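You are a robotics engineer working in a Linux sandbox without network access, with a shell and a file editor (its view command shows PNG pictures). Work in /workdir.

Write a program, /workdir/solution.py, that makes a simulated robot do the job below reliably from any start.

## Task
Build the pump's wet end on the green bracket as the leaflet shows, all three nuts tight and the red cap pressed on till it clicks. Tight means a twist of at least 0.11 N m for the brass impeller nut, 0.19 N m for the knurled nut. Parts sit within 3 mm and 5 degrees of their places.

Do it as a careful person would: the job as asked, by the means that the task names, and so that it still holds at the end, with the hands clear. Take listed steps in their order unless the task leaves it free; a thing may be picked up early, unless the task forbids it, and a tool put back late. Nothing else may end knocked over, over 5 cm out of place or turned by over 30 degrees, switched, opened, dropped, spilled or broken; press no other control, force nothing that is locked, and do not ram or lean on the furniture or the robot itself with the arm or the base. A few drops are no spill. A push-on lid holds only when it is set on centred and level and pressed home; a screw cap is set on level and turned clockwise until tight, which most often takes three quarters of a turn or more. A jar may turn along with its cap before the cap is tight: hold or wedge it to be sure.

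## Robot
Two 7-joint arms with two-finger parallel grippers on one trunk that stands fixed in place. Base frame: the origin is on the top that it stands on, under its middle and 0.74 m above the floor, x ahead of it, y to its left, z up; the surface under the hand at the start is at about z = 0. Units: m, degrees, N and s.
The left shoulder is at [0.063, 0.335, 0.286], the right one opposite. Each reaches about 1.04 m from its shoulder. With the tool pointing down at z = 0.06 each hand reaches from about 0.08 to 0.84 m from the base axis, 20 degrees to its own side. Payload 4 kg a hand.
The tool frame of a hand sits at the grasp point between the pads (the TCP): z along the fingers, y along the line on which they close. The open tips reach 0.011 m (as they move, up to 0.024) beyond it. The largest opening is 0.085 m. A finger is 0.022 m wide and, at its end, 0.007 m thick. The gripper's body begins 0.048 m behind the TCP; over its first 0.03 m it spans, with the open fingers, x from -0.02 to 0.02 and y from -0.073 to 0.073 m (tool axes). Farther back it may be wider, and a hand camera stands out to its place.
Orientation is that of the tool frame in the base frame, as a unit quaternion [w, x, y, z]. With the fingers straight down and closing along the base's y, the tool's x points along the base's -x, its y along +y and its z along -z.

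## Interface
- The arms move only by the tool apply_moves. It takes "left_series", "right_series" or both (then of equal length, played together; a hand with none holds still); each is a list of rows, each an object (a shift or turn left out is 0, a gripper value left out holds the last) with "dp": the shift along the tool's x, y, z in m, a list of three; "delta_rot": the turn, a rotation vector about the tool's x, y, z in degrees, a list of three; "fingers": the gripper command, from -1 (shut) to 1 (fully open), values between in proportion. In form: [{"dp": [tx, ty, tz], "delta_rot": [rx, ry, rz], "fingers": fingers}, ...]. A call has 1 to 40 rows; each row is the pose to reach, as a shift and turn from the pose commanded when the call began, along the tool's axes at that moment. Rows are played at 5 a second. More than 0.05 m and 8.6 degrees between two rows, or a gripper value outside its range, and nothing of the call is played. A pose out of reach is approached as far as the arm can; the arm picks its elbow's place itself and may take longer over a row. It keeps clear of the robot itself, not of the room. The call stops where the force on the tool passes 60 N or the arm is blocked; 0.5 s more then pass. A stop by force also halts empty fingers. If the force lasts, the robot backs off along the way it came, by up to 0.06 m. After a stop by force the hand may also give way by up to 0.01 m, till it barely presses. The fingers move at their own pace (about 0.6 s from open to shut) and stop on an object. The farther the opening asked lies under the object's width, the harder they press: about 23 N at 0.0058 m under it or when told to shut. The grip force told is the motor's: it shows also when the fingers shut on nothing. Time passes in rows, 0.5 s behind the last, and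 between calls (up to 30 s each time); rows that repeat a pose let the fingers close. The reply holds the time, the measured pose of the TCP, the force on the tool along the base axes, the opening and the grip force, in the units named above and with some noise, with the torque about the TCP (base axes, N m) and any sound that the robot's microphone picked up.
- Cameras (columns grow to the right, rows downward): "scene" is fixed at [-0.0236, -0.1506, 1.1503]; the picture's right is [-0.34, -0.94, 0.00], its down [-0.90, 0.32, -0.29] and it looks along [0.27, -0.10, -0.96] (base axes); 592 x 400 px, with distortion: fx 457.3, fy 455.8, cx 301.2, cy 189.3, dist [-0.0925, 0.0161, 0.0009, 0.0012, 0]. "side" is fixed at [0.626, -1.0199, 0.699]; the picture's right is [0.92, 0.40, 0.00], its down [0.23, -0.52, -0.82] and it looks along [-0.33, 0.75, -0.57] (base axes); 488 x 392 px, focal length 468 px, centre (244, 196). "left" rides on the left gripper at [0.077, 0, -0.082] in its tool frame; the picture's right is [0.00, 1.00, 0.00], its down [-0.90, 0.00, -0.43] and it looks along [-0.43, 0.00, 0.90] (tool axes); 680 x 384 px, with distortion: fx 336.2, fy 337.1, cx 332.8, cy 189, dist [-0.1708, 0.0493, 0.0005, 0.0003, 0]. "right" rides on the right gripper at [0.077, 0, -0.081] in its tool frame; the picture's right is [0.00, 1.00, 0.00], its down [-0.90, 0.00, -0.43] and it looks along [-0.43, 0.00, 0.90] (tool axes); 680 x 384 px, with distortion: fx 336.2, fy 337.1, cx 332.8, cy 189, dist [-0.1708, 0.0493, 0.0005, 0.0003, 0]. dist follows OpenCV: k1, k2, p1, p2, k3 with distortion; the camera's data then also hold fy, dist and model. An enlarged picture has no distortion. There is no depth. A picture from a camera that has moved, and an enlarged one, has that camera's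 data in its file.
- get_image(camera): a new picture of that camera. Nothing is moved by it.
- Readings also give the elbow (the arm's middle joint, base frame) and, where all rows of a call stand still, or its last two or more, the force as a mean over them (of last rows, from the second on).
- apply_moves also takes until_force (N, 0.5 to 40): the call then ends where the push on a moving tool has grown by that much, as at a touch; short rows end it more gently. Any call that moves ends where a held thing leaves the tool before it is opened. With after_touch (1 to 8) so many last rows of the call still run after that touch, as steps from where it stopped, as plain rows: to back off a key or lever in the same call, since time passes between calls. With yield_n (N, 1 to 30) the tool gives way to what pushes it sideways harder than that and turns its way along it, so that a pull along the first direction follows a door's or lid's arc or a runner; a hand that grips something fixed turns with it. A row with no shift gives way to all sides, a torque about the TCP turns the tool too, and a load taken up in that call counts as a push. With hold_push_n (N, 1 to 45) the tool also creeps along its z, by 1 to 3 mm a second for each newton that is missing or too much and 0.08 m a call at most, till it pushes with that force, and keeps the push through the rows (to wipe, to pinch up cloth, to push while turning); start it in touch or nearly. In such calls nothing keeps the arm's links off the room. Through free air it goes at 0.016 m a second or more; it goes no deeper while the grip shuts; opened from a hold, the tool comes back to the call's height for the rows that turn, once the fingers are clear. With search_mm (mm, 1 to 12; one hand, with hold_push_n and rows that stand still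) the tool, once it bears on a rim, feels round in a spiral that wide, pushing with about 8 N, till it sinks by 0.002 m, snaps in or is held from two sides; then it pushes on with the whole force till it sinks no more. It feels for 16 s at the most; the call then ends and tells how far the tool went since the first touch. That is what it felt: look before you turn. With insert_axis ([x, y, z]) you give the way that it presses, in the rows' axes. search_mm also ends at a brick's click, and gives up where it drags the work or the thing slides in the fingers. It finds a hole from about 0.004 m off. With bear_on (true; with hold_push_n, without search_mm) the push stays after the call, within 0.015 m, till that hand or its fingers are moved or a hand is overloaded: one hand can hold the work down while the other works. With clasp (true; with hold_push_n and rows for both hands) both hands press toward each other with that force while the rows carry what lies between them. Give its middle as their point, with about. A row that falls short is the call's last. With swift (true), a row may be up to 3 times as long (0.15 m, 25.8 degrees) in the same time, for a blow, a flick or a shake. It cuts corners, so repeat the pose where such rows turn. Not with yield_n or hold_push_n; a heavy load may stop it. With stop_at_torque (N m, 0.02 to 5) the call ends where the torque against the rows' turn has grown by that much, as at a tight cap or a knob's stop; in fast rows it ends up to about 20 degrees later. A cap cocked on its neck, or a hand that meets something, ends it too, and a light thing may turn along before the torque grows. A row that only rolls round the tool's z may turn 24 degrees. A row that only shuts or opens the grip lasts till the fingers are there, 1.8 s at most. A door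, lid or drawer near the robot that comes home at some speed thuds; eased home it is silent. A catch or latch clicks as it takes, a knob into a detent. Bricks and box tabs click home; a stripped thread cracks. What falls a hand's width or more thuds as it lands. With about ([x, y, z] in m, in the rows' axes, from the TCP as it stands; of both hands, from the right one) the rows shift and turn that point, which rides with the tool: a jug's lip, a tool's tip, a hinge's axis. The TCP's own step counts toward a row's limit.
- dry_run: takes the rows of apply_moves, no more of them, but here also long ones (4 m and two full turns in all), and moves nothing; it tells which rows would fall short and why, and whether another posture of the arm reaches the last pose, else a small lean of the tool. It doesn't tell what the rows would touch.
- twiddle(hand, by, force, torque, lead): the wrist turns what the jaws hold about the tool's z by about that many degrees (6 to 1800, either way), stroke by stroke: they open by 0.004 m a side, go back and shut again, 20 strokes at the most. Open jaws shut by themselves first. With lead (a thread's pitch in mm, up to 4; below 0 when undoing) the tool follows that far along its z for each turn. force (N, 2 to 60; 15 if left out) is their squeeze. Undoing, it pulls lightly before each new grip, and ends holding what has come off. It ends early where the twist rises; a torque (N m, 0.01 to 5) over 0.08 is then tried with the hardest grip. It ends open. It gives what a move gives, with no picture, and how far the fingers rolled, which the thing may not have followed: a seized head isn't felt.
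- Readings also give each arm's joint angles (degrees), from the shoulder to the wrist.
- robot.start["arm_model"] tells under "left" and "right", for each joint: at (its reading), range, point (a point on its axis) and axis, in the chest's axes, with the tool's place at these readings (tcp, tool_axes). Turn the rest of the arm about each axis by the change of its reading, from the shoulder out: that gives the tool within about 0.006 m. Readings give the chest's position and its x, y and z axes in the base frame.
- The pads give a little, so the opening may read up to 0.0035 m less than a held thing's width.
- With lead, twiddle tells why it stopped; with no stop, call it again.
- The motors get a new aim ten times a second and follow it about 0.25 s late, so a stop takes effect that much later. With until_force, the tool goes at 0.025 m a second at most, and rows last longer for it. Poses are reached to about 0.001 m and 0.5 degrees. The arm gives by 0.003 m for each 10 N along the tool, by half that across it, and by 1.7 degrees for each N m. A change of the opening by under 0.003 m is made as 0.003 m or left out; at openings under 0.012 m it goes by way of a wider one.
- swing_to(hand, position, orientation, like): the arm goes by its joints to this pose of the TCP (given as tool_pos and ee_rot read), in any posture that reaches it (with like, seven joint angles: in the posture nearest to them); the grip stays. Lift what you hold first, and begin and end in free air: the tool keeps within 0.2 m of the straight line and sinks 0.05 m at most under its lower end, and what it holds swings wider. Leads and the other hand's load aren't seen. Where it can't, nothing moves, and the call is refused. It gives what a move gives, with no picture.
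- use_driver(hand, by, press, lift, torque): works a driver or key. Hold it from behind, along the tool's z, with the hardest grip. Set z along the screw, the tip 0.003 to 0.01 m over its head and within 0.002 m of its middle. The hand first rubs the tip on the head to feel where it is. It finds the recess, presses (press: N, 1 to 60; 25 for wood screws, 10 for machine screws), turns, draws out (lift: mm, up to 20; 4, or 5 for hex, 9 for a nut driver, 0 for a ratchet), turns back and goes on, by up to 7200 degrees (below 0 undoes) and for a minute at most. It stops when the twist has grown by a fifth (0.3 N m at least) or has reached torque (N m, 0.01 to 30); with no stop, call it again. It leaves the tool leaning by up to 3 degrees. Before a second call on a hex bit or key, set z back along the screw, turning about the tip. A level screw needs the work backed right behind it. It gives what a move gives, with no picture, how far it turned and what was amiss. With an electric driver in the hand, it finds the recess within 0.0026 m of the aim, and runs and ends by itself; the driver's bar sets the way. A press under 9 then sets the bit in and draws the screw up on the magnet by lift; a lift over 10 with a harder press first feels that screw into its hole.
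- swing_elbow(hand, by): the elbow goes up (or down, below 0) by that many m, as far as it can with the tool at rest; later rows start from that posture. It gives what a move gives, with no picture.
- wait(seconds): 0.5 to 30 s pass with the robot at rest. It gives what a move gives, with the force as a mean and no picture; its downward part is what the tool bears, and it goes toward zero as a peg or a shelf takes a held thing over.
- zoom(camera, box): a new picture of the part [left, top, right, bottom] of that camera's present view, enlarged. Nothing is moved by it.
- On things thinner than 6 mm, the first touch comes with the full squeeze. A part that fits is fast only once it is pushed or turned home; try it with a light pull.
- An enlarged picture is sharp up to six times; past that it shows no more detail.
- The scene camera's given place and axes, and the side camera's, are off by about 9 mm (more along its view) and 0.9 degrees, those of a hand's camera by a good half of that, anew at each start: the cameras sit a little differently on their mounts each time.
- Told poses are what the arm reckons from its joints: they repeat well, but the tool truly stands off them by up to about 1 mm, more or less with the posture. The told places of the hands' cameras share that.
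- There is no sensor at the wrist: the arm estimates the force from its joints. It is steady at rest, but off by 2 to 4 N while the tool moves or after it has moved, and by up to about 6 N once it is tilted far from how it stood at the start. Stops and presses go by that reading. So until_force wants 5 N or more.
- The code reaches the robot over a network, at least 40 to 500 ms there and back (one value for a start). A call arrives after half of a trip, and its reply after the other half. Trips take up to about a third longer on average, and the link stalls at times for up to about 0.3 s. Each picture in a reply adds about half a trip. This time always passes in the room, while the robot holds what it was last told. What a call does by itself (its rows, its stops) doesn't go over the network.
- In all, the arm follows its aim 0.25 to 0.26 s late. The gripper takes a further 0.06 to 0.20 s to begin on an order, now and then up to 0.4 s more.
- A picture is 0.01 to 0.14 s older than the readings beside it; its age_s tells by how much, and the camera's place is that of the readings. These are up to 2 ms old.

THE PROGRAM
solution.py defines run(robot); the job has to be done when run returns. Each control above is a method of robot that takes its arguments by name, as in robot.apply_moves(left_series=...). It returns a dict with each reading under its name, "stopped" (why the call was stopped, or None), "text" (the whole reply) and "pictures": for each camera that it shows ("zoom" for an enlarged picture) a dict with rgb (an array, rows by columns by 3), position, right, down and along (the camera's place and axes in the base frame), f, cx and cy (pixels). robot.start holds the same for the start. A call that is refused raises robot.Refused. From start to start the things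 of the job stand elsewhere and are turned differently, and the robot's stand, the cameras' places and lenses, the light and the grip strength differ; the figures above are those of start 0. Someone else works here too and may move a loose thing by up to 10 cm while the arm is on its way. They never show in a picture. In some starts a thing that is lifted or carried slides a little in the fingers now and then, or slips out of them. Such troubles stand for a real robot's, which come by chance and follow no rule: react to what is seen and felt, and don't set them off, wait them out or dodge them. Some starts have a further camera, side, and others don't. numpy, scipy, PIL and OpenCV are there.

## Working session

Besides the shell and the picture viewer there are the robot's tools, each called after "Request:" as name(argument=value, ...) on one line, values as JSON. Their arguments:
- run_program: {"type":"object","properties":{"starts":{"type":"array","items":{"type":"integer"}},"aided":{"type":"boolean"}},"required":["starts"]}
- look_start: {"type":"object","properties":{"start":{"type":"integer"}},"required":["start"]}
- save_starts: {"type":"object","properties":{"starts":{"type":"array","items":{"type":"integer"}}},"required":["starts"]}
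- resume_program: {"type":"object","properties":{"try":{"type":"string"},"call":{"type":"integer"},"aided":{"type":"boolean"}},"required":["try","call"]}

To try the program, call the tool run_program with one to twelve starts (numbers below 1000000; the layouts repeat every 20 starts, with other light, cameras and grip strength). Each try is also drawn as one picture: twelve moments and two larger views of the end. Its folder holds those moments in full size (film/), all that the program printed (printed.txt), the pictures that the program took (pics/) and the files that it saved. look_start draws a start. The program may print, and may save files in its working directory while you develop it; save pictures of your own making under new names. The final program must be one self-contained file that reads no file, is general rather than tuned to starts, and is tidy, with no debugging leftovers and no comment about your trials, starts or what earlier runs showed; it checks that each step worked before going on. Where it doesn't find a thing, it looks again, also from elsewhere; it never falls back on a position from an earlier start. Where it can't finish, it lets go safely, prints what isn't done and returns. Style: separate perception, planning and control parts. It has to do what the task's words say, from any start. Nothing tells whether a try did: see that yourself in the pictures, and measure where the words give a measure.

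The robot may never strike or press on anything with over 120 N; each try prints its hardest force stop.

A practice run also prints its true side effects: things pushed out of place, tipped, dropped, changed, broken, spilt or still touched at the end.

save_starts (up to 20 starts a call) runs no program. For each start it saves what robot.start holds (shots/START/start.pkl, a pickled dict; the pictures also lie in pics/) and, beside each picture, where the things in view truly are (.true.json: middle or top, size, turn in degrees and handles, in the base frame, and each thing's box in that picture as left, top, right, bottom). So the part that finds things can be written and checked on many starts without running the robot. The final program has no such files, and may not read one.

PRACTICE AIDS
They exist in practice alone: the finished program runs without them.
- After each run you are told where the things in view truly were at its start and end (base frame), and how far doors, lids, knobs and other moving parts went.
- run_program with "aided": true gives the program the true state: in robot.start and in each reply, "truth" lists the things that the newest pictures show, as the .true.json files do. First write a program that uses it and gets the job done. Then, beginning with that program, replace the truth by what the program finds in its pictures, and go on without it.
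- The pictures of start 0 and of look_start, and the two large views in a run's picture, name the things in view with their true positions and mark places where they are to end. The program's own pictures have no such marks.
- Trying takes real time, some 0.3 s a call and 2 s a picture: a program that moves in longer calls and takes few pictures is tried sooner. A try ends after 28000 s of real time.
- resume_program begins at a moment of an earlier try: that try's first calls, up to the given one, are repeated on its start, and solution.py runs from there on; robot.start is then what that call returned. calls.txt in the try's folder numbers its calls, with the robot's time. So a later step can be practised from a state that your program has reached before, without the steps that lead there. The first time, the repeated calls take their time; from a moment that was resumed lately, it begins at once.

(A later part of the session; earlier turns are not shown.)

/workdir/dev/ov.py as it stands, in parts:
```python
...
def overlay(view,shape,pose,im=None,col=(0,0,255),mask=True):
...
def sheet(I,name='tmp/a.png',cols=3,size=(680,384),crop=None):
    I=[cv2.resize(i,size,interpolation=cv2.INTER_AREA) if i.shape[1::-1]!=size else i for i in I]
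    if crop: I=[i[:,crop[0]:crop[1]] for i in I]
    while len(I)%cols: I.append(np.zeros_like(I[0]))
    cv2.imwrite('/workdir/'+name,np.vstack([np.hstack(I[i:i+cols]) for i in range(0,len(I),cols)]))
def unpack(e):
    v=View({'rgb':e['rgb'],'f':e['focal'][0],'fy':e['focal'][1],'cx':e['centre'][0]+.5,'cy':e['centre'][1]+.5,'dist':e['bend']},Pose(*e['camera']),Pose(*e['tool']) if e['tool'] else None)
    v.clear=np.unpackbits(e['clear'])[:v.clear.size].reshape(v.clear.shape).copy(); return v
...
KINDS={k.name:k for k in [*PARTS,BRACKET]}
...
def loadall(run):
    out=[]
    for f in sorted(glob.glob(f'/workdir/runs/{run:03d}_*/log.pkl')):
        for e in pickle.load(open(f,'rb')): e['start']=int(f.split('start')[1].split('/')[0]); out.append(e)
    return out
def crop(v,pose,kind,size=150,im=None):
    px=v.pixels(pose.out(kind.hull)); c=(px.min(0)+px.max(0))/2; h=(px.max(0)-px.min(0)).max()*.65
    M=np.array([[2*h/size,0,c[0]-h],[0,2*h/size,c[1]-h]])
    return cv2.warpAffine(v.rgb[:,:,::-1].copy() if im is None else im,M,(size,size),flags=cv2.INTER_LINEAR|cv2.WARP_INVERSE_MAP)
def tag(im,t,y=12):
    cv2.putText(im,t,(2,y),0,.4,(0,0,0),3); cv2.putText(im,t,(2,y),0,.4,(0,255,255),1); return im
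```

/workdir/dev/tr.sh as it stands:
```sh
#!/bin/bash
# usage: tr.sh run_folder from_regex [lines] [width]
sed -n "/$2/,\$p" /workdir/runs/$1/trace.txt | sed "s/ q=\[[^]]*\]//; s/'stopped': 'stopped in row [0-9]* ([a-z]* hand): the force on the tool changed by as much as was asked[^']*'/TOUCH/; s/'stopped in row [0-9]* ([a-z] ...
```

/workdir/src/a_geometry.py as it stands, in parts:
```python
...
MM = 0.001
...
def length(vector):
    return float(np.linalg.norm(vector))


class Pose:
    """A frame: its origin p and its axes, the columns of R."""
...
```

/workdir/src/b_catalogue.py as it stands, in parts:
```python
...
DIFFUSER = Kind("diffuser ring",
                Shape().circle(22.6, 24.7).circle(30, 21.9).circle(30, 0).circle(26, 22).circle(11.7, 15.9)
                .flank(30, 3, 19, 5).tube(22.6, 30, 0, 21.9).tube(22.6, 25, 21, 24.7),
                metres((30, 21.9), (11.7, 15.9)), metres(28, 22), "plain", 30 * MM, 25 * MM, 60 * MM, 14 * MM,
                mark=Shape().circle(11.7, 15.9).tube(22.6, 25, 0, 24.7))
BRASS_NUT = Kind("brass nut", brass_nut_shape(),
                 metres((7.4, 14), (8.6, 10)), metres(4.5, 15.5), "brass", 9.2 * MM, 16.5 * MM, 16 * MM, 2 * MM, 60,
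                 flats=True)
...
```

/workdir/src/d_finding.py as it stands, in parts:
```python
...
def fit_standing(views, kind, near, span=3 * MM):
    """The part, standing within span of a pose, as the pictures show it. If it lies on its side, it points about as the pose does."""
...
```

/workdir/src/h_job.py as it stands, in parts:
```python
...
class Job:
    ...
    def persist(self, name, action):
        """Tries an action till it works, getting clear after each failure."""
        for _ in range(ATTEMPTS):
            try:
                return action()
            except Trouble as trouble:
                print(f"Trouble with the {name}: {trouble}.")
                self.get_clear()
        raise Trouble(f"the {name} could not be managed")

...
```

```bash
cd /workdir; for d in runs/0{14,15,16,17,18,19,20,21,26}_*; do echo "== $d: $(grep -c . $d/printed.txt) $(grep -v DROPPED $d/printed.txt | grep -v 'it left the' | grep -E 'Trouble|built|Not done' | cut -c1-90 | uniq -c | head -8 | tr '\n' '|' | sed 's/Trouble with the //g; s/  */ /g' | cut -c1-420)"; done 2>/dev/null
```

```text
== runs/014_start6: 33 
== runs/015_start12: 14  1 Not done: knurled nut, red cap.|
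== runs/015_start9: 3  1 Not done: ceramic seal ring, spring seal, seal chamber, impeller, diffuser ring, impeller,|
== runs/016_start12: 3  1 knurled nut: it is no longer where it was.| 1 The wet end is built.|
== runs/017_start40: 17  1 ceramic seal ring: it is no longer where it was.| 1 impeller: it does not go down.| 1 diffuser ring: it does not go down.| 1 impeller: the fingers met something.| 1 impeller: it does not go down.| 1 knurled nut: it lies askew in the fingers.| 1 knurled nuts: the grip shut on nothing.| 3 knurled nuts: the arm fell short.|
== runs/017_start41: 14  1 seal chamber: it is no longer where it was.| 1 impeller: the fingers met something.| 1 diffuser ring: the diffuser ring left the fingers.| 8 impeller: none is to be seen within reach.| 1 Not done: impeller, brass nut, inlet cover, knurled nut, knurled nut, red cap.|
== runs/017_start45: 11  8 impeller: it does not go down.| 1 Not done: impeller, diffuser ring, impeller, diffuser ring, impeller, brass nut, inlet cov|
== runs/017_start49: 11  8 diffuser ring: it is no longer where it was.| 1 Not done: diffuser ring, impeller, brass nut, inlet cover, knurled nut, knurled nut, red c|
== runs/018_start12: 13 
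== runs/019_start45: 30 
== runs/020_start45: 14 
== runs/021_start42: 2  1 The wet end is built.|
== runs/021_start43: 15  1 impeller: it is no longer where it was.| 1 knurled nut: it is no longer where it was.| 1 knurled nut: the knurled nut left the fingers.| 1 knurled nut: it is no longer where it was.| 8 knurled nut: none is to be seen within reach.| 1 Not done: knurled nut, red cap.|
== runs/021_start44: 12  1 knurled nut: the knurled nut left the fingers.| 8 knurled nut: the arm fell short.| 1 Not done: knurled nut, red cap.|
== runs/021_start46: 11  8 survey: the left camera's views of the bracket do not agree.| 1 Not done: ceramic seal ring, spring seal, seal chamber, impeller, diffuser ring, impeller,|
== runs/021_start47: 11  1 brass nut: the grip shut on nothing.| 7 brass nut: none is to be seen within reach.| 1 Not done: brass nut, inlet cover, knurled nut, knurled nut, red cap.|
== runs/021_start48: 11  8 knurled nuts: the arm fell short.| 1 Not done: knurled nut, red cap.|
== runs/026_start50: 24  1 ceramic seal ring: it is no longer as it was.| 12 brass nut: it is no longer as it was.| 1 Not done: brass nut, inlet cover, knurled nut, knurled nut, red cap.|
== runs/026_start51: 17  12 spring seal: it cannot be taken as it has to be fitted.| 1 Not done: spring seal, seal chamber, impeller, diffuser ring, impeller, diffuser ring, imp|
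== runs/026_start52: 33  1 seal chamber: the seal chamber left the fingers.| 1 impeller: it is no longer as it was.| 1 impeller: the impeller left the fingers.| 1 diffuser ring: the diffuser ring left the fingers.| 3 diffuser ring: it does not go down.| 2 diffuser ring: the diffuser ring left the fingers.| 1 diffuser ring: it does not go down.| 1 diffuser ring: it is no longer as it was.|
== runs/026_start53: 18  11 spring seal: it is no longer as it was.| 1 Not done: spring seal, seal chamber, impeller, diffuser ring, impeller, diffuser ring, imp|
```

```bash
cd /workdir; dev/tr.sh 026_start52 '=== step 2' 75 230
```

```text
=== step 2 seal chamber call 169 real 191
  #171 r  p=[410.1, 191.9, 81.6] yaw=-164.8 Fz=-2.2] w=72.9 
  recognise [('seal ', 0.75)] [427.0, 196.0] -> seal chamber [426.2, 196.2, -0.5] yaw=0.0 tilt=0.0 s=0.81  | true-est [0.8, 0.8, 1.0] tilt 0
  scan 1 0.5 s; missing {}
  #174 r  p=[409.4, 191.7, 52.0] yaw=-164.9 Fz=-1.8] w=72.9 
  #175 r  p=[411.2, 192.2, 54.9] yaw=-164.8 Fz=-0.2] w=72.9 
  recognise [('seal ', 0.81)] [426.0, 196.0] -> seal chamber [426.5, 196.3, -0.1] yaw=0.0 tilt=0.0 s=0.81  | true-est [0.5, 0.7, 0.6] tilt 0
  #177 r {uf8} p=[410.9, 191.8, 28.8] yaw=-164.9 Fz=0.5] w=72.9 
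  #178 r  p=[410.9, 191.9, 29.0] yaw=-164.8 Fz=0.4] w=72.9 
  recognise [('seal ', 0.81)] [427.0, 196.0] -> seal chamber [426.3, 196.6, -0.2] yaw=0.0 tilt=0.0 s=0.86  | true-est [0.7, 0.4, 0.7] tilt 0
  #180 r  p=[410.6, 191.9, 29.1] yaw=-164.8 Fz=-0.1] w=58.8 
  #181 r  p=[411.3, 192.0, 84.4] yaw=-164.9 Fz=-2.1] w=58.8 
  #182 r  p=[405.6, 183.8, 218.2] yaw=-165.2 Fz=0.0] w=0.0 {'stopped': 'stopped in row 5 (right hand): the held thing left the tool; the commanded pose is now the measured one', 'heard': 'thud', }
Trouble with the seal chamber: the seal chamber left the fingers.
  #183 r  p=[405.7, 183.9, 217.9] yaw=-165.1 Fz=0.2] w=30.0 
  #184 r  p=[405.2, 183.6, 238.4] yaw=-165.1 Fz=-0.3] w=30.0 
  #185 r  p=[269.7, 49.6, 180.6] yaw=-179.7 Fz=0.0] w=71.7 
  seated seal chamber [269.8, 49.5, 31.0] yaw=-89.8 tilt=0.5 s=0.13 off [-0.0, 0.0, -2.9]  | true-est [132.3, 54.5, -30.5] tilt 180
  #188 r  p=[319.8, 120.1, 300.3] yaw=-154.9 Fz=0.1] w=85.2 
  recognise [('seal ', 0.95), ('seal ', 0.83)] [402.0, 103.0] -> seal chamber [401.7, 103.2, 0.1] yaw=0.0 tilt=0.0 s=0.83  | true-est [0.3, 0.8, 0.4] tilt 180
  recognise [('seal ', 0.22)] [97.0, 283.0] -> None  | true-est [305.5, -178.9, 0.5] tilt 180
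  scan 4 5.3 s; missing {}
  #196 r  p=[418.3, 103.2, 83.7] yaw=-0.1 Fz=-0.3] w=72.3 
  recognise [('seal ', 0.83)] [402.0, 103.0] -> seal chamber [402.3, 103.3, 0.5] yaw=0.0 tilt=0.0 s=0.58  | true-est [-0.3, 0.7, -0.0] tilt 180
  scan 1 0.3 s; missing {}
  #199 r  p=[418.6, 103.6, 55.0] yaw=-0.1 Fz=-1.0] w=72.3 
  recognise [('seal ', 0.58)] [402.0, 103.0] -> seal chamber [402.6, 103.3, 1.9] yaw=0.0 tilt=0.0 s=0.46  | true-est [-0.6, 0.7, -1.4] tilt 180
  #201 r {uf8} p=[419.0, 103.7, 30.7] yaw=-0.1 Fz=-0.7] w=72.3 
  #202 r  p=[419.0, 103.8, 31.0] yaw=-0.1 Fz=-0.7] w=72.3 
  recognise [('seal ', 0.46)] [403.0, 103.0] -> seal chamber [402.6, 103.2, 1.9] yaw=0.0 tilt=0.0 s=0.46  | true-est [-0.6, 0.8, -1.4] tilt 180
  #204 r  p=[419.1, 103.8, 30.9] yaw=-0.1 Fz=-0.1] w=58.8 
  #205 r  p=[418.8, 102.8, 85.6] yaw=-0.1 Fz=-2.5] w=58.8 
  #206 r  p=[270.9, 58.0, 220.6] yaw=-158.9 Fz=-1.8] w=58.8 
  #207 r  p=[253.2, 49.4, 180.4] yaw=-179.9 Fz=-0.6] w=58.8 
  held seal chamber [5.5, -0.2, 33.0] yaw=-0.1 tilt=20.5 s=0.48 was [5.6, 0.0, 32.9] -0.1  | true-est [1.5, -0.1, -2.0] tilt 180
  refit [-0.4, 0.34, 0.1] -0.02 0.89
  #210 r  p=[252.2, 49.3, 169.2] yaw=-179.8 Fz=-0.5] w=58.8 
  #211 r  p=[253.1, 50.0, 169.3] yaw=-179.8 Fz=-0.4] w=58.8 
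  #212 r  p=[252.9, 48.6, 169.0] yaw=-179.9 Fz=-1.3] w=58.8 
  #213 r  p=[253.1, 49.1, 168.7] yaw=-179.9 Fz=-1.6] w=58.8 
  #214 r  p=[252.3, 50.1, 168.7] yaw=-179.8 Fz=-0.8] w=58.8 
  #215 r  p=[252.7, 49.4, 169.1] yaw=-179.8 Fz=-1.0] w=58.8 
  #216 r {uf10} p=[252.6, 48.8, 69.1] yaw=-179.8 Fz=-0.7] w=58.8 
  #217 r  p=[252.6, 49.0, 69.3] yaw=-179.8 Fz=-0.7] w=58.8 
  #218 r  p=[253.5, 49.8, 69.2] yaw=-179.8 Fz=-0.3] w=58.8 
  #219 r  p=[252.7, 48.9, 69.1] yaw=-179.8 Fz=-1.9] w=58.8 
  #220 r  p=[252.8, 49.3, 68.9] yaw=-179.8 Fz=-1.6] w=58.8 
  #221 r {uf8} p=[252.9, 49.7, 68.0] yaw=-179.8 Fz=-1.7] w=58.8 {TOUCH, 'stopped in row 3 (right hand)': "the force on the tool changed by as much as was asked; the commanded pose now lies on the row's line, as far a"}
  #222 r  p=[252.8, 49.6, 67.9] yaw=-179.9 Fz=-1.6] w=58.8 
  #223 r  p=[252.0, 49.5, 70.7] yaw=-179.8 Fz=-1.6] w=58.8 
  #224 r {uf8} p=[252.3, 50.3, 67.4] yaw=-180.0 Fz=-0.4] w=58.8 {TOUCH, 'stopped in row 3 (right hand)': "the force on the tool changed by as much as was asked; the commanded pose now lies on the row's line, as far a"}
  #225 r  p=[252.3, 50.2, 67.4] yaw=-180.0 Fz=-0.5] w=58.8 
  #226 r {'hold_push_n': 9, 'search_mm': 2, 'insert_axis': [-0.35092660279168997, 0.002975900587143939, 0.9363982397830417]} p=[255.2, 51.0, 61.3] yaw=178.3 Fz=4.8] w=58.8 {'the right tool went since the first touch': [0.0028, 0.0
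  nested [ 2.47  1.55 -1.68]
  #227 r  p=[255.2, 51.0, 61.1] yaw=178.4 Fz=0.4] w=68.4 
  #228 r  p=[254.2, 47.9, 177.4] yaw=178.9 Fz=0.7] w=68.4 
  seated seal chamber [269.7, 49.4, 27.7] yaw=-89.8 tilt=0.3 s=0.39 off [-0.1, -0.0, -6.2]  | true-est [2.4, 1.5, 9.8] tilt 180
=== step 3 impeller call 229 real 271
  #231 r  p=[199.9, 217.6, 89.3] yaw=163.7 Fz=-0.9] w=30.3 
  recognise [('impel', 0.84)] [202.0, 223.0] -> None  | true-est [36.4, 60.3, 0.3] tilt 0
Trouble with the impeller: it is no longer as it was.
  #233 r  p=[200.1, 218.4, 197.2] yaw=163.7 Fz=-2.1] w=30.3 
  #235 r  p=[358.6, 188.9, 296.4] yaw=-84.4 Fz=-1.2] w=85.2 
  recognise [('impel', 0.88), ('impel', 0.8)] [237.0, 281.0] -> impeller [236.8, 281.6, -0.6] yaw=43.8 tilt=0.0 s=0.88  | true-est [1.2, 1.4, 0.6] tilt 0
  recognise [('impel', 0.27)] [-85.0, -9.0] -> impeller90 [-86.5, -12.1, -0.1] yaw=119.5 tilt=0.0 s=0.62  | true-est [187.5, 163.1, -10.8] tilt 0
  recognise [('impel', 0.24)] [86.0, 281.0] -> None  | true-est [14.9, -129.6, 0.0] tilt 0
  scan 4 6.7 s; missing {}
  #244 r  p=[234.9, 277.4, 88.9] yaw=164.6 Fz=-0.5] w=30.3 
  recognise [('impel', 0.88)] [237.0, 282.0] -> impeller [237.0, 282.2, -0.3] yaw=44.1 tilt=0.0 s=0.83  | true-est [1.0, 0.8, 0.3] tilt 0
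  scan 1 0.2 s; missing {}
  #247 r  p=[234.1, 277.6, 49.7] yaw=164.8 Fz=-1.0] w=30.3 
  #248 r  p=[239.1, 282.0, 54.1] yaw=164.2 Fz=-1.5] w=30.3 
  recognise [('impel', 0.83)] [237.0, 282.0] -> impeller [237.1, 281.9, -0.2] yaw=43.9 tilt=0.0 s=0.78  | true-est [0.9, 1.1, 0.2] tilt 0
  #250 r {uf8} p=[239.5, 281.8, 38.2] yaw=164.2 Fz=-1.0] w=30.3 
  #251 r  p=[239.4, 281.9, 38.5] yaw=164.2 Fz=-0.9] w=30.3 
```

```bash
cd /workdir; cat > tmp/v1.py <<'E'
exec(open('/workdir/dev/ov.py').read())
L=loadall(26); I=[]
for e in L:
    if e['tag']=='rec' and 'kind' in e and e['start']==52 and e['kind']=='seal chamber':
        v=unpack(e); k=KINDS[e['kind']]; p=Pose(*e['pose'])
        I.append(tag(crop(v,p,k,260),f"{e['start']} {e['kind'][:6]} {e['lie']} {e['score']:.2f}"))
n=0
for e in L:
    if e['tag']=='rec' and 'kind' in e and e['start']==53 and e['kind']=='spring seal' and n<16:
        v=unpack(e); k=KINDS[e['kind']]; p=Pose(*e['pose']); n+=1
        I.append(tag(crop(v,p,k,260),f"{e['start']} {e['kind'][:6]} {e['lie']} {e['score']:.2f}"))
sheet(I,cols=6,size=(260,260))
E
python tmp/v1.py
```

```text
(no output)
```

View /workdir/tmp/a.png

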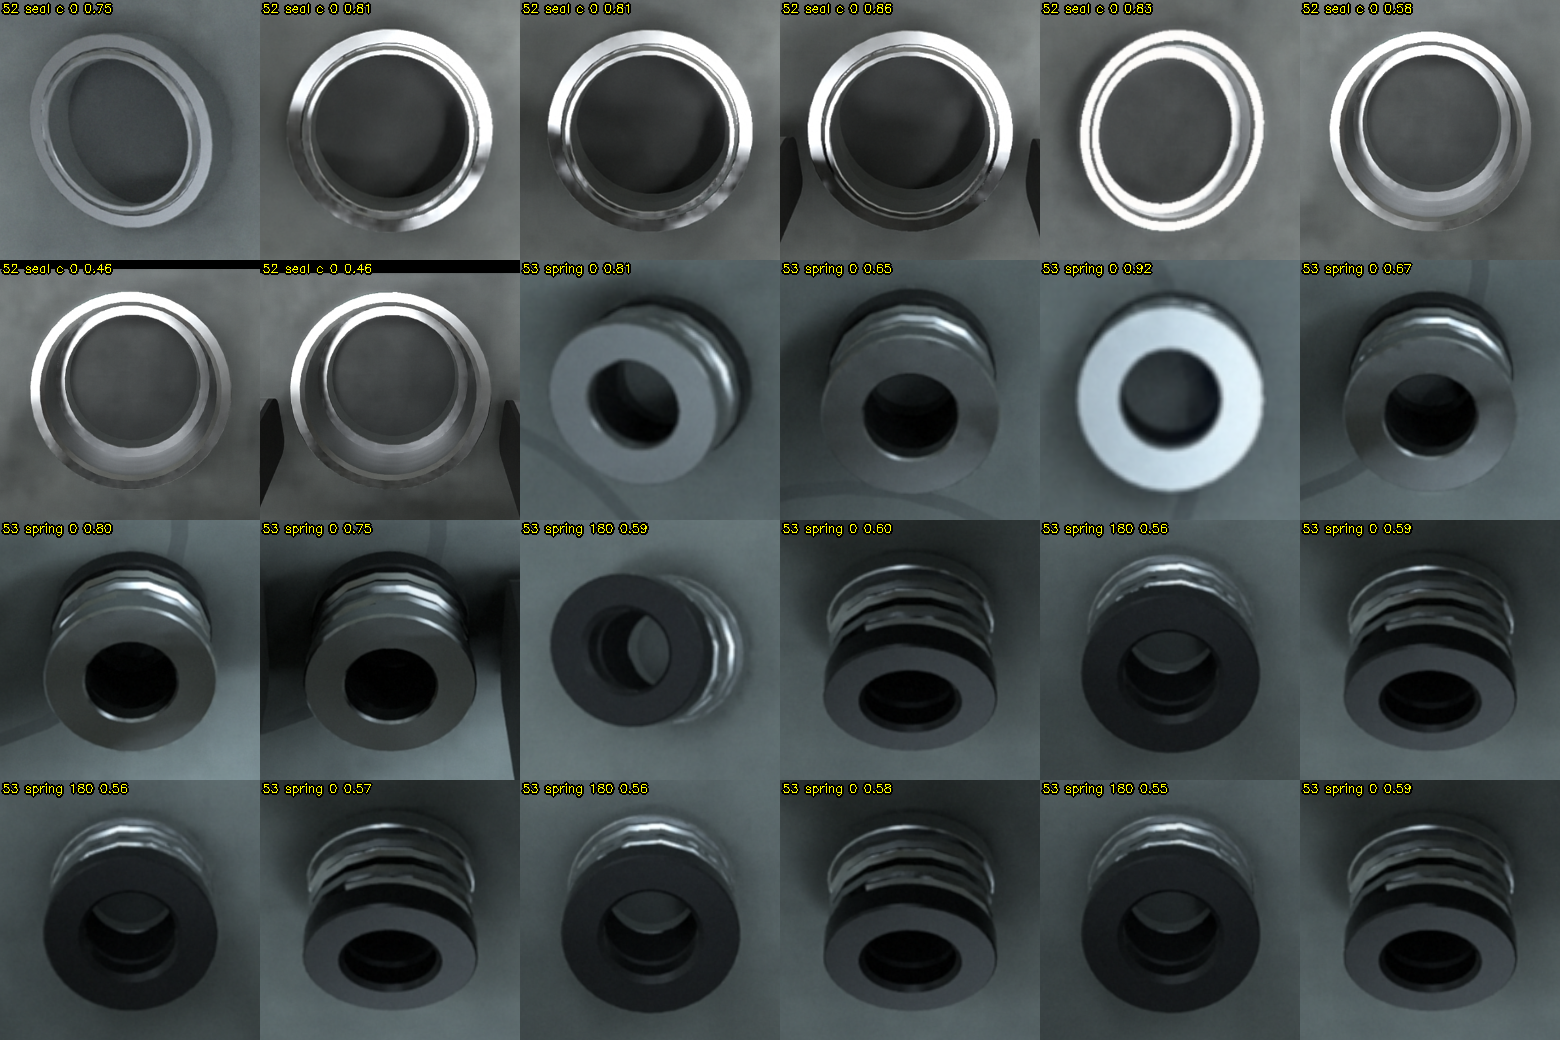

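```bash
cd /workdir; dev/tr.sh 026_start52 '=== step 4' 900 210 | grep -E 'Trouble|DROP|recogn|seated|held|nested|===|left the' | cut -c1-175 | head -90
```

```text
=== step 4 diffuser ring call 346 real 380
  recognise [('diffu', 0.78)] [140.0, -137.0] -> diffuser ring [140.2, -136.1, -0.9] yaw=0.0 tilt=0.0 s=0.66  | true-est [0.8, 0.1, 1.4] tilt 0
  recognise [('diffu', 0.66)] [140.0, -136.0] -> diffuser ring [140.1, -135.9, -0.7] yaw=0.0 tilt=0.0 s=0.68  | true-est [0.9, -0.1, 1.2] tilt 0
  recognise [('diffu', 0.68)] [140.0, -136.0] -> diffuser ring [140.1, -135.9, -0.5] yaw=0.0 tilt=0.0 s=0.64  | true-est [0.9, -0.1, 1.0] tilt 0
Trouble with the diffuser ring: it left the fingers.
  seated diffuser ring [269.2, 49.7, 52.0] yaw=-89.9 tilt=1.2 s=0.22 off [-0.2, 0.2, -5.7]  | true-est [-130.1, -186.9, -51.5] tilt 0
  recognise [('diffu', 1.03), ('diffu', 0.95)] [135.0, -136.0] -> diffuser ring [138.6, -138.2, -0.8] yaw=0.0 tilt=0.0 s=0.77  | true-est [0.4, 1.2, 1.3] tilt 0
  recognise [('impel', 0.87), ('diffu', 0.71)] [307.0, 179.0] -> impeller [307.3, 179.3, -0.5] yaw=12.0 tilt=0.0 s=0.87  | true-est [0.7, -0.3, 0.5] tilt 0
  recognise [('diffu', 0.33)] [377.0, -133.0] -> None  | true-est [-174.8, -126.6, 0.5] tilt 0
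  recognise [('diffu', 0.32), ('diffu', 0.29)] [72.0, -271.0] -> None  | true-est [129.7, 11.3, 0.5] tilt 0
  recognise [('diffu', 0.29)] [72.0, 268.0] -> None  | true-est [67.3, -405.1, 0.5] tilt 0
  recognise [('diffu', 0.77)] [139.0, -138.0] -> diffuser ring [138.5, -137.5, -0.6] yaw=0.0 tilt=0.0 s=0.65  | true-est [0.5, 0.5, 1.1] tilt 0
  recognise [('diffu', 0.65)] [138.0, -137.0] -> diffuser ring [138.3, -137.5, -0.8] yaw=0.0 tilt=0.0 s=0.70  | true-est [0.7, 0.5, 1.3] tilt 0
  recognise [('diffu', 0.7)] [138.0, -138.0] -> diffuser ring [138.4, -137.5, -0.4] yaw=0.0 tilt=0.0 s=0.66  | true-est [0.6, 0.5, 0.9] tilt 0
  #388 l  p=[163.2, -114.5, 220.1] yaw=143.4 Fz=0.4] w=0.0 {'stopped': 'stopped in row 6 (left hand): the held thing left the tool; the commanded pose is now the measured one'
Trouble with the diffuser ring: the diffuser ring left the fingers.
  seated diffuser ring [269.4, 49.6, 52.7] yaw=-89.9 tilt=0.7 s=0.21 off [-0.1, 0.1, -5.0]  | true-est [-67.3, -309.7, -52.2] tilt 0
  recognise [('diffu', 0.91), ('diffu', 0.85)] [77.0, -261.0] -> None  | true-est [-4.0, 10.5, 0.5] tilt 180
  recognise [('diffu', 0.64), ('diffu', 0.62)] [76.0, -247.0] -> knurled nut [76.9, -245.5, -0.2] yaw=10.0 tilt=0.0 s=0.44  | true-est [152.1, 61.5, 0.7] tilt 0
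  recognise [('knurl', 0.62), ('diffu', 0.51)] [229.0, -184.0] -> knurled nut [229.0, -183.9, -0.5] yaw=10.1 tilt=0.0 s=0.59  | true-est [-0.0, -0.1, 1.0] tilt 0
  recognise [('knurl', 0.51)] [298.0, -306.0] -> knurled nut [298.0, -306.0, -0.4] yaw=2.5 tilt=0.0 s=0.67  | true-est [-1.0, 0.0, 0.9] tilt 0
  recognise [('diffu', 0.28)] [72.0, 269.0] -> None  | true-est [1.0, -518.9, 0.5] tilt 180
  recognise [('impel', 0.83), ('impel', 0.82)] [189.0, 360.0] -> impeller [188.4, 359.8, -0.2] yaw=15.4 tilt=0.0 s=0.83  | true-est [1.6, 0.2, 0.2] tilt 0
  recognise [('diffu', 0.68)] [392.0, -157.0] -> None  | true-est [-190.5, -102.6, 0.5] tilt 0
  recognise [('knurl', 0.52), ('knurl', 0.52)] [229.0, -185.0] -> knurled nut [228.6, -184.4, -0.3] yaw=10.1 tilt=0.0 s=0.44  | true-est [0.4, 0.4, 0.8] tilt 0
  recognise [('knurl', 0.28)] [-38.0, -78.0] -> None  | true-est [266.5, -106.3, 0.5] tilt 0
  recognise [('diffu', 0.26)] [77.0, 276.0] -> None  | true-est [-3.9, -525.5, 0.5] tilt 180
  recognise [('diffu', 0.24)] [107.0, -237.0] -> None  | true-est [-34.5, -13.2, 0.5] tilt 180
  recognise [('diffu', 0.16)] [206.0, 44.0] -> None  | true-est [-3.6, -304.2, 0.5] tilt 0
  recognise [('diffu', 0.76), ('knurl', 0.3)] [-166.0, 25.0] -> None  | true-est [239.2, -274.9, 0.5] tilt 180
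  recognise [('diffu', 0.62), ('knurl', 0.32)] [-157.0, 44.0] -> None  | true-est [230.0, -294.4, 0.5] tilt 180
  recognise [('diffu', 0.54), ('diffu', 0.54)] [300.0, 164.0] -> knurled nut [310.5, 168.0, -0.1] yaw=7.6 tilt=0.0 s=0.47  | true-est [-81.5, -352.0, 0.6] tilt 0
  recognise [('diffu', 0.54)] [39.0, -0.0] -> None  | true-est [34.1, -249.8, 0.5] tilt 180
  recognise [('knurl', 0.53), ('diffu', 0.33)] [297.0, -307.0] -> knurled nut [297.4, -306.5, -0.4] yaw=2.6 tilt=0.0 s=0.51  | true-est [-0.4, 0.5, 0.9] tilt 0
  recognise [('knurl', 0.29)] [35.0, 12.0] -> None  | true-est [193.6, -196.3, 0.5] tilt 0
  recognise [('knurl', 0.29)] [-48.0, -14.0] -> None  | true-est [276.9, -169.7, 0.5] tilt 0
  recognise [('diffu', 0.78)] [202.0, -261.0] -> diffuser ring [201.8, -260.6, -0.8] yaw=0.0 tilt=0.0 s=0.73  | true-est [0.2, 0.6, 1.3] tilt 0
  recognise [('knurl', 0.51)] [229.0, -184.0] -> knurled nut [228.2, -183.8, -0.5] yaw=2.5 tilt=0.0 s=0.59  | true-est [0.8, -0.2, 1.0] tilt 0
  recognise [('diffu', 0.73)] [202.0, -261.0] -> diffuser ring [201.5, -260.6, -0.5] yaw=0.0 tilt=0.0 s=0.73  | true-est [0.5, 0.6, 1.0] tilt 0
  recognise [('diffu', 0.73)] [202.0, -261.0] -> diffuser ring [201.8, -260.5, -0.5] yaw=0.0 tilt=0.0 s=0.73  | true-est [0.2, 0.5, 1.0] tilt 0
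  recognise [('diffu', 1.0)] [374.0, 296.0] -> diffuser ring [374.4, 295.5, -0.6] yaw=-6.0 tilt=0.0 s=0.71  | true-est [0.6, 0.5, 1.1] tilt 0
  recognise [('diffu', 0.71)] [374.0, 296.0] -> diffuser ring [374.2, 295.4, -0.7] yaw=-6.0 tilt=0.0 s=0.69  | true-est [0.8, 0.6, 1.2] tilt 0
  recognise [('diffu', 0.69)] [374.0, 295.0] -> diffuser ring [374.4, 295.5, -0.7] yaw=-6.0 tilt=0.0 s=0.69  | true-est [0.6, 0.5, 1.2] tilt 0
  held diffuser ring [-0.0, -0.3, 33.1] yaw=135.1 tilt=0.3 s=0.72 was [-0.3, 0.0, 33.2] 135.1  | true-est [1.1, 0.2, 1.2] tilt 0
  held diffuser ring [0.2, -0.3, 34.1] yaw=135.1 tilt=0.2 s=0.73 was [-0.0, -0.3, 33.1] 135.1  | true-est [0.8, -0.3, 0.3] tilt 0
  held diffuser ring [0.2, -0.3, 33.0] yaw=135.1 tilt=0.5 s=0.73 was [0.2, -0.3, 34.1] 135.1  | true-est [0.5, -0.7, 1.0] tilt 0
Trouble with the diffuser ring: it does not go down.
  recognise [('diffu', 0.61)] [328.0, 183.0] -> None  | true-est [43.4, 115.0, 0.5] tilt 0
  recognise [('diffu', 0.39)] [91.0, 786.0] -> None  | true-est [499.4, -206.5, 47.5] tilt 0
  recognise [('knurl', 0.3)] [220.0, -65.0] -> None  | true-est [8.9, -119.0, 0.5] tilt 0
  recognise [('diffu', 0.27), ('diffu', 0.26)] [90.0, 378.0] -> None  | true-est [281.3, -79.8, 0.5] tilt 0
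  recognise [('diffu', 0.17)] [207.0, -79.0] -> diffuser ring90 [218.2, -69.3, -0.0] yaw=151.6 tilt=0.0 s=0.56  | true-est [-145.2, -180.7, -17.0] tilt 180
  recognise [('diffu', 0.16)] [201.0, 26.0] -> None  | true-est [-128.2, -276.1, 0.5] tilt 180
  recognise [('diffu', 0.16)] [318.0, 652.0] -> None  | true-est [272.4, -72.3, 47.5] tilt 0
  recognise [('diffu', 1.0)] [371.0, 298.0] -> diffuser ring [370.4, 297.2, -0.2] yaw=39.8 tilt=0.0 s=0.73  | true-est [0.6, 0.8, 0.7] tilt 0
  recognise [('knurl', 0.31)] [314.0, 189.0] -> knurled nut [311.1, 189.9, 0.0] yaw=4.9 tilt=0.0 s=0.28  | true-est [-82.1, -373.9, 0.5] tilt 0
  recognise [('diffu', 0.73)] [370.0, 297.0] -> diffuser ring [370.3, 297.2, -0.5] yaw=39.8 tilt=0.0 s=0.70  | true-est [0.7, 0.8, 1.0] tilt 0
  recognise [('diffu', 0.7)] [370.0, 297.0] -> diffuser ring [370.3, 297.4, -0.4] yaw=39.8 tilt=0.0 s=0.69  | true-est [0.7, 0.6, 0.9] tilt 0
  held diffuser ring [1.0, -0.2, 33.0] yaw=135.2 tilt=0.1 s=0.73 was [0.3, 0.0, 32.6] 135.2  | true-est [0.8, 0.5, 0.7] tilt 0
  held diffuser ring [0.8, -0.3, 32.2] yaw=135.2 tilt=0.1 s=0.75 was [1.0, -0.2, 33.0] 135.2  | true-est [0.0, -0.2, 0.9] tilt 0
  held diffuser ring [0.8, -0.3, 31.4] yaw=135.2 tilt=0.1 s=0.74 was [0.8, -0.3, 32.2] 135.2  | true-est [0.7, 0.1, 0.9] tilt 0
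Trouble with the diffuser ring: it does not go down.
  recognise [('diffu', 1.0)] [370.0, 298.0] -> diffuser ring [368.8, 297.0, -0.4] yaw=39.6 tilt=0.0 s=0.72  | true-est [0.2, -0.0, 0.9] tilt 0
  recognise [('knurl', 0.3)] [315.0, 191.0] -> knurled nut [311.3, 190.4, -0.1] yaw=0.0 tilt=0.0 s=0.29  | true-est [-82.3, -374.4, 0.6] tilt 0
  recognise [('diffu', 0.72)] [369.0, 297.0] -> diffuser ring [368.8, 296.9, -0.4] yaw=39.6 tilt=0.0 s=0.72  | true-est [0.2, 0.1, 0.9] tilt 0
  recognise [('diffu', 0.72)] [369.0, 297.0] -> diffuser ring [368.7, 296.9, -0.5] yaw=39.6 tilt=0.0 s=0.69  | true-est [0.3, 0.1, 1.0] tilt 0
  held diffuser ring [1.3, -0.3, 32.4] yaw=134.9 tilt=0.1 s=0.73 was [0.6, 0.0, 32.1] 134.9  | true-est [1.0, -0.2, 0.6] tilt 0
  held diffuser ring [1.2, -0.3, 31.5] yaw=134.9 tilt=0.3 s=0.75 was [1.3, -0.3, 32.4] 134.9  | true-est [0.5, 0.1, 1.1] tilt 0
  held diffuser ring [1.3, -0.3, 30.8] yaw=134.9 tilt=0.2 s=0.74 was [1.2, -0.3, 31.5] 134.9  | true-est [0.3, -0.3, 1.4] tilt 0
Trouble with the diffuser ring: it does not go down.
  recognise [('diffu', 1.0)] [374.0, 297.0] -> diffuser ring [373.2, 295.7, -0.4] yaw=38.6 tilt=0.0 s=0.71  | true-est [0.8, 0.3, 0.9] tilt 0
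  recognise [('diffu', 0.71)] [373.0, 296.0] -> diffuser ring [373.1, 295.8, -0.6] yaw=38.6 tilt=0.0 s=0.71  | true-est [0.9, 0.2, 1.1] tilt 0
  recognise [('diffu', 0.71)] [373.0, 296.0] -> diffuser ring [373.1, 296.1, -0.3] yaw=38.6 tilt=0.0 s=0.69  | true-est [0.9, -0.1, 0.8] tilt 0
  #699 l  p=[374.3, 295.6, 87.5] yaw=173.6 Fz=0.1] w=0.0 {'stopped': 'stopped in row 2 (left hand): the held thing left the tool; the commanded pose is now the measured one', 
Trouble with the diffuser ring: the diffuser ring left the fingers.
  recognise [('diffu', 0.9), ('diffu', 0.8)] [372.0, 273.0] -> diffuser ring [369.9, 271.0, -0.5] yaw=0.0 tilt=0.0 s=0.74  | true-est [0.1, 1.0, 1.0] tilt 0
  recognise [('diffu', 0.39)] [95.0, 786.0] -> None  | true-est [494.9, -205.6, 47.5] tilt 0
  recognise [('diffu', 0.28), ('diffu', 0.25)] [90.0, 377.0] -> None  | true-est [279.8, -105.5, 0.5] tilt 0
  recognise [('diffu', 0.16)] [200.0, 26.0] -> None  | true-est [170.2, 245.8, 0.5] tilt 0
  recognise [('diffu', 0.15)] [318.0, 652.0] -> None  | true-est [271.7, -72.3, 47.5] tilt 0
  recognise [('diffu', 0.74)] [370.0, 271.0] -> diffuser ring [370.1, 271.1, -0.2] yaw=0.0 tilt=0.0 s=0.73  | true-est [-0.1, 0.9, 0.7] tilt 0
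  recognise [('diffu', 0.73)] [370.0, 271.0] -> diffuser ring [370.0, 271.2, -0.5] yaw=0.0 tilt=0.0 s=0.73  | true-est [0.0, 0.8, 1.0] tilt 0
  recognise [('diffu', 0.73)] [370.0, 271.0] -> diffuser ring [370.0, 271.2, -0.6] yaw=0.0 tilt=0.0 s=0.71  | true-est [-0.0, 0.8, 1.1] tilt 0
  #724 l  p=[369.0, 271.1, 89.3] yaw=-149.9 Fz=-2.1] w=0.0 {'stopped': 'stopped in row 1 (left hand): the held thing left the tool; the commanded pose is now the measured one'
Trouble with the diffuser ring: the diffuser ring left the fingers.
  seated diffuser ring [269.6, 49.6, 53.2] yaw=-89.9 tilt=0.5 s=0.19 off [0.1, 0.1, -4.5]  | true-est [104.5, 217.3, -52.7] tilt 0
  recognise [('diffu', 0.89), ('diffu', 0.85)] [77.0, -261.0] -> None  | true-est [-3.9, 11.5, 0.5] tilt 180
  recognise [('diffu', 0.87), ('diffu', 0.74)] [374.0, 266.0] -> diffuser ring [373.8, 267.8, -1.0] yaw=0.0 tilt=0.0 s=0.76  | true-est [0.2, -0.8, 1.5] tilt 0
  recognise [('diffu', 0.64), ('diffu', 0.64)] [76.0, -247.0] -> knurled nut [76.5, -245.9, -0.2] yaw=12.4 tilt=0.0 s=0.43  | true-est [152.5, 61.9, 0.7] tilt 0
  recognise [('knurl', 0.64), ('diffu', 0.52)] [229.0, -184.0] -> knurled nut [228.7, -184.2, -0.5] yaw=10.0 tilt=0.0 s=0.57  | true-est [0.3, 0.2, 1.0] tilt 0
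```

View /workdir/runs/026_start52/film.png

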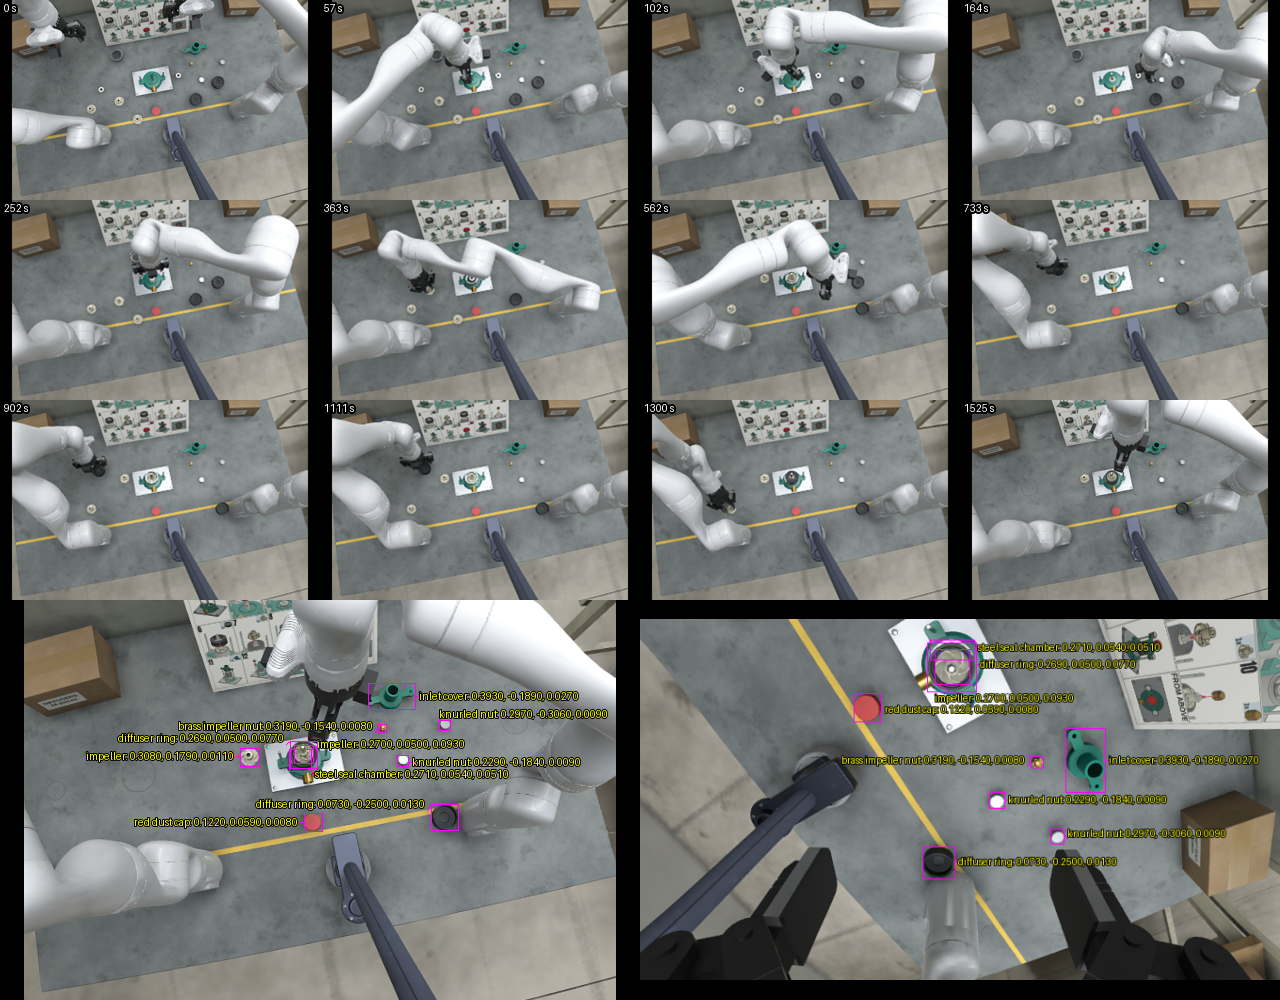

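```bash
cd /workdir; dev/tr.sh 026_start51 '=== step 1' 60 200 | cut -c1-190; cat > tmp/v1.py <<'E'
exec(open('/workdir/dev/ov.py').read())
L=loadall(26); I=[]; n=0
for e in L:
    if e['tag']=='rec' and e['start']==50 and e['guesses'][0][0]=='brass nut' and n<6:
        v=unpack(e); k=BRASS_NUT; p=Pose(*(e['pose'] if 'pose' in e else e['guesses'][0][1])); n+=1
        f=fit_standing([v],k,p,3*MM)
        I.append(tag(crop(v,p,k,260,overlay(v,k.shape,f.pose)),f"{e['start']} {f.score:.2f}"))
n=0
for e in L:
    if e['tag']=='rec' and e['start']==52 and length(e['guesses'][0][1][0][:2]-[.075,-.255])<.012 and n<3:
        v=unpack(e); n+=1; I.append(crop(v,Pose([.073,-.25,0]),DIFFUSER,260))
for e in loadall(24)+loadall(25):
    if e['tag']=='tip' and e['truth'] and e['truth']['tilt']>170 and len(I)<18:
        v=unpack(e); I.append(tag(crop(v,Pose(np.array(e['truth']['centre'])*[1,1,0]),KINDS[e['kind']],260),e['kind']))
sheet(I,cols=6,size=(260,260))
E
python tmp/v1.py
```

```text
=== step 1 spring seal call 200 real 238
  #201 r  p=[224.7, 11.4, 420.8] yaw=-54.6 Fz=-1.1] w=34.8 
  #202 swing r  p=[8.0, -625.4, 500.1] yaw=80.1 Fz=0.0] w=34.8 
  #203 swing l  p=[235.6, -7.1, 420.0] yaw=117.7 Fz=-1.1] w=85.3 
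  #205 l  p=[175.6, 229.1, 82.9] yaw=149.8 Fz=0.3] w=36.9 
  recognise [('sprin', 0.69)] [172.0, 231.0] -> spring seal [169.9, 232.5, -1.0] yaw=0.0 tilt=0.0 s=0.74  | true-est [2.1, -0.5, 0.8] tilt 0
  scan 1 0.1 s; missing {}
  #208 l  p=[173.8, 230.2, 47.9] yaw=150.1 Fz=0.8] w=36.9 
  recognise [('sprin', 0.74)] [170.0, 232.0] -> spring seal [169.4, 232.5, -1.1] yaw=0.0 tilt=0.0 s=0.70  | true-est [2.6, -0.5, 0.9] tilt 0
  #210 l {uf8} p=[173.6, 230.4, 27.0] yaw=150.1 Fz=1.7] w=36.9 
  #211 l  p=[173.7, 230.2, 27.1] yaw=150.1 Fz=1.8] w=36.9 
  recognise [('sprin', 0.7)] [169.0, 232.0] -> spring seal [169.5, 232.5, -1.0] yaw=0.0 tilt=0.0 s=0.72  | true-est [2.5, -0.5, 0.7] tilt 0
  #213 l  p=[173.7, 230.2, 27.0] yaw=150.1 Fz=1.9] w=23.9 
  #214 l  p=[173.8, 230.1, 82.7] yaw=150.3 Fz=-0.3] w=23.9 
  #216 l  p=[199.8, -214.9, 47.7] yaw=149.2 Fz=1.3] w=23.9 
  #217 l {uf6} p=[199.7, -215.2, 27.0] yaw=149.2 Fz=4.4] w=23.9 
  #218 l  p=[199.7, -215.1, 25.8] yaw=149.2 Fz=1.7] w=32.8 
  #219 l  p=[199.8, -215.0, 81.0] yaw=149.2 Fz=0.7] w=32.8 
  #221 l  p=[197.5, -212.3, 82.6] yaw=-166.0 Fz=0.8] w=35.6 
  recognise [('sprin', 1.0)] [196.0, -213.0] -> spring seal [196.6, -214.3, -0.5] yaw=-1.0 tilt=0.0 s=0.73  | true-est [1.4, 0.3, 0.2] tilt 0
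  scan 1 0.2 s; missing {}
  #224 l  p=[198.2, -213.6, 48.0] yaw=-166.0 Fz=0.6] w=35.6 
  recognise [('sprin', 0.73)] [197.0, -214.0] -> spring seal [196.3, -214.5, -0.8] yaw=-1.0 tilt=0.0 s=0.79  | true-est [1.7, 0.5, 0.5] tilt 0
  #226 l {uf8} p=[198.4, -214.1, 27.2] yaw=-166.0 Fz=1.2] w=35.6 
  #227 l  p=[198.3, -214.1, 27.2] yaw=-166.1 Fz=1.3] w=35.6 
  recognise [('sprin', 0.79)] [196.0, -214.0] -> spring seal [195.9, -214.5, -0.6] yaw=-1.0 tilt=0.0 s=0.78  | true-est [2.1, 0.5, 0.3] tilt 0
  #229 l  p=[198.3, -214.1, 27.1] yaw=-166.0 Fz=1.4] w=23.1 
  #230 l  p=[198.4, -213.9, 82.4] yaw=-166.1 Fz=0.5] w=23.1 
  #232 l  p=[198.1, -212.3, 47.8] yaw=179.1 Fz=0.7] w=23.1 
  #233 l {uf6} p=[198.3, -212.5, 27.1] yaw=178.9 Fz=3.4] w=23.1 
  #234 l  p=[198.4, -212.3, 25.9] yaw=179.1 Fz=1.2] w=32.5 
  #235 l  p=[198.0, -212.5, 80.6] yaw=179.1 Fz=0.2] w=32.5 
  #237 l  p=[198.1, -211.5, 82.8] yaw=-165.9 Fz=-0.8] w=36.4 
  recognise [('sprin', 1.0)] [196.0, -212.0] -> spring seal [196.6, -212.9, -0.5] yaw=-16.0 tilt=0.0 s=0.72  | true-est [1.4, -0.1, 0.3] tilt 0
  scan 1 0.2 s; missing {}
  #240 l  p=[198.1, -212.3, 47.8] yaw=-166.2 Fz=-0.7] w=36.4 
  recognise [('sprin', 0.72)] [197.0, -213.0] -> spring seal [196.2, -212.9, -0.6] yaw=-16.0 tilt=0.0 s=0.78  | true-est [1.8, -0.1, 0.4] tilt 0
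  #242 l {uf8} p=[198.1, -212.2, 27.3] yaw=-166.1 Fz=1.5] w=36.4 
  #243 l  p=[198.1, -212.2, 27.3] yaw=-166.1 Fz=1.4] w=36.4 
  recognise [('sprin', 0.78)] [196.0, -213.0] -> spring seal [196.2, -213.3, -0.8] yaw=-16.0 tilt=0.0 s=0.78  | true-est [1.8, 0.3, 0.5] tilt 0
  #245 l  p=[198.2, -212.3, 27.4] yaw=-166.1 Fz=1.8] w=23.9 
  #246 l  p=[198.1, -212.1, 83.3] yaw=-166.2 Fz=-1.3] w=23.9 
  #248 l  p=[197.9, -212.7, 48.2] yaw=179.2 Fz=1.2] w=23.9 
  #249 l {uf6} p=[197.9, -212.7, 27.7] yaw=179.2 Fz=3.6] w=23.9 
  #250 l  p=[197.9, -212.6, 25.9] yaw=179.2 Fz=1.5] w=32.8 
  #251 l  p=[197.2, -212.9, 80.7] yaw=179.1 Fz=-1.1] w=32.8 
  #253 l  p=[197.7, -212.2, 83.0] yaw=-165.9 Fz=0.4] w=35.6 
  recognise [('sprin', 1.0)] [196.0, -213.0] -> spring seal [196.2, -213.1, -0.5] yaw=-30.8 tilt=0.0 s=0.73  | true-est [0.8, 0.1, 0.3] tilt 0
  scan 1 0.2 s; missing {}
  #256 l  p=[198.4, -212.3, 47.6] yaw=-165.9 Fz=2.1] w=35.6 
  recognise [('sprin', 0.73)] [196.0, -213.0] -> spring seal [196.0, -213.4, -0.6] yaw=-30.8 tilt=0.0 s=0.78  | true-est [1.0, 0.4, 0.3] tilt 0
  #258 l {uf8} p=[197.8, -212.8, 27.4] yaw=-165.9 Fz=0.6] w=35.6 
  #259 l  p=[197.9, -212.8, 27.6] yaw=-165.9 Fz=0.6] w=35.6 
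  recognise [('sprin', 0.78)] [196.0, -213.0] -> spring seal [195.7, -213.2, -0.8] yaw=-30.8 tilt=0.0 s=0.78  | true-est [1.3, 0.2, 0.5] tilt 0
  #261 l  p=[197.9, -212.8, 27.5] yaw=-165.9 Fz=0.6] w=23.1 
  #262 l  p=[197.9, -212.8, 83.1] yaw=-165.9 Fz=0.5] w=23.1 
  #264 l  p=[198.0, -212.5, 48.0] yaw=179.0 Fz=-0.2] w=23.1 
  #265 l {uf6} p=[198.0, -212.7, 27.6] yaw=179.0 Fz=2.7] w=23.1 
  #266 l  p=[198.0, -212.6, 26.0] yaw=179.0 Fz=0.5] w=32.5 
  #267 l  p=[197.9, -212.0, 80.5] yaw=179.1 Fz=-0.7] w=32.5 
```

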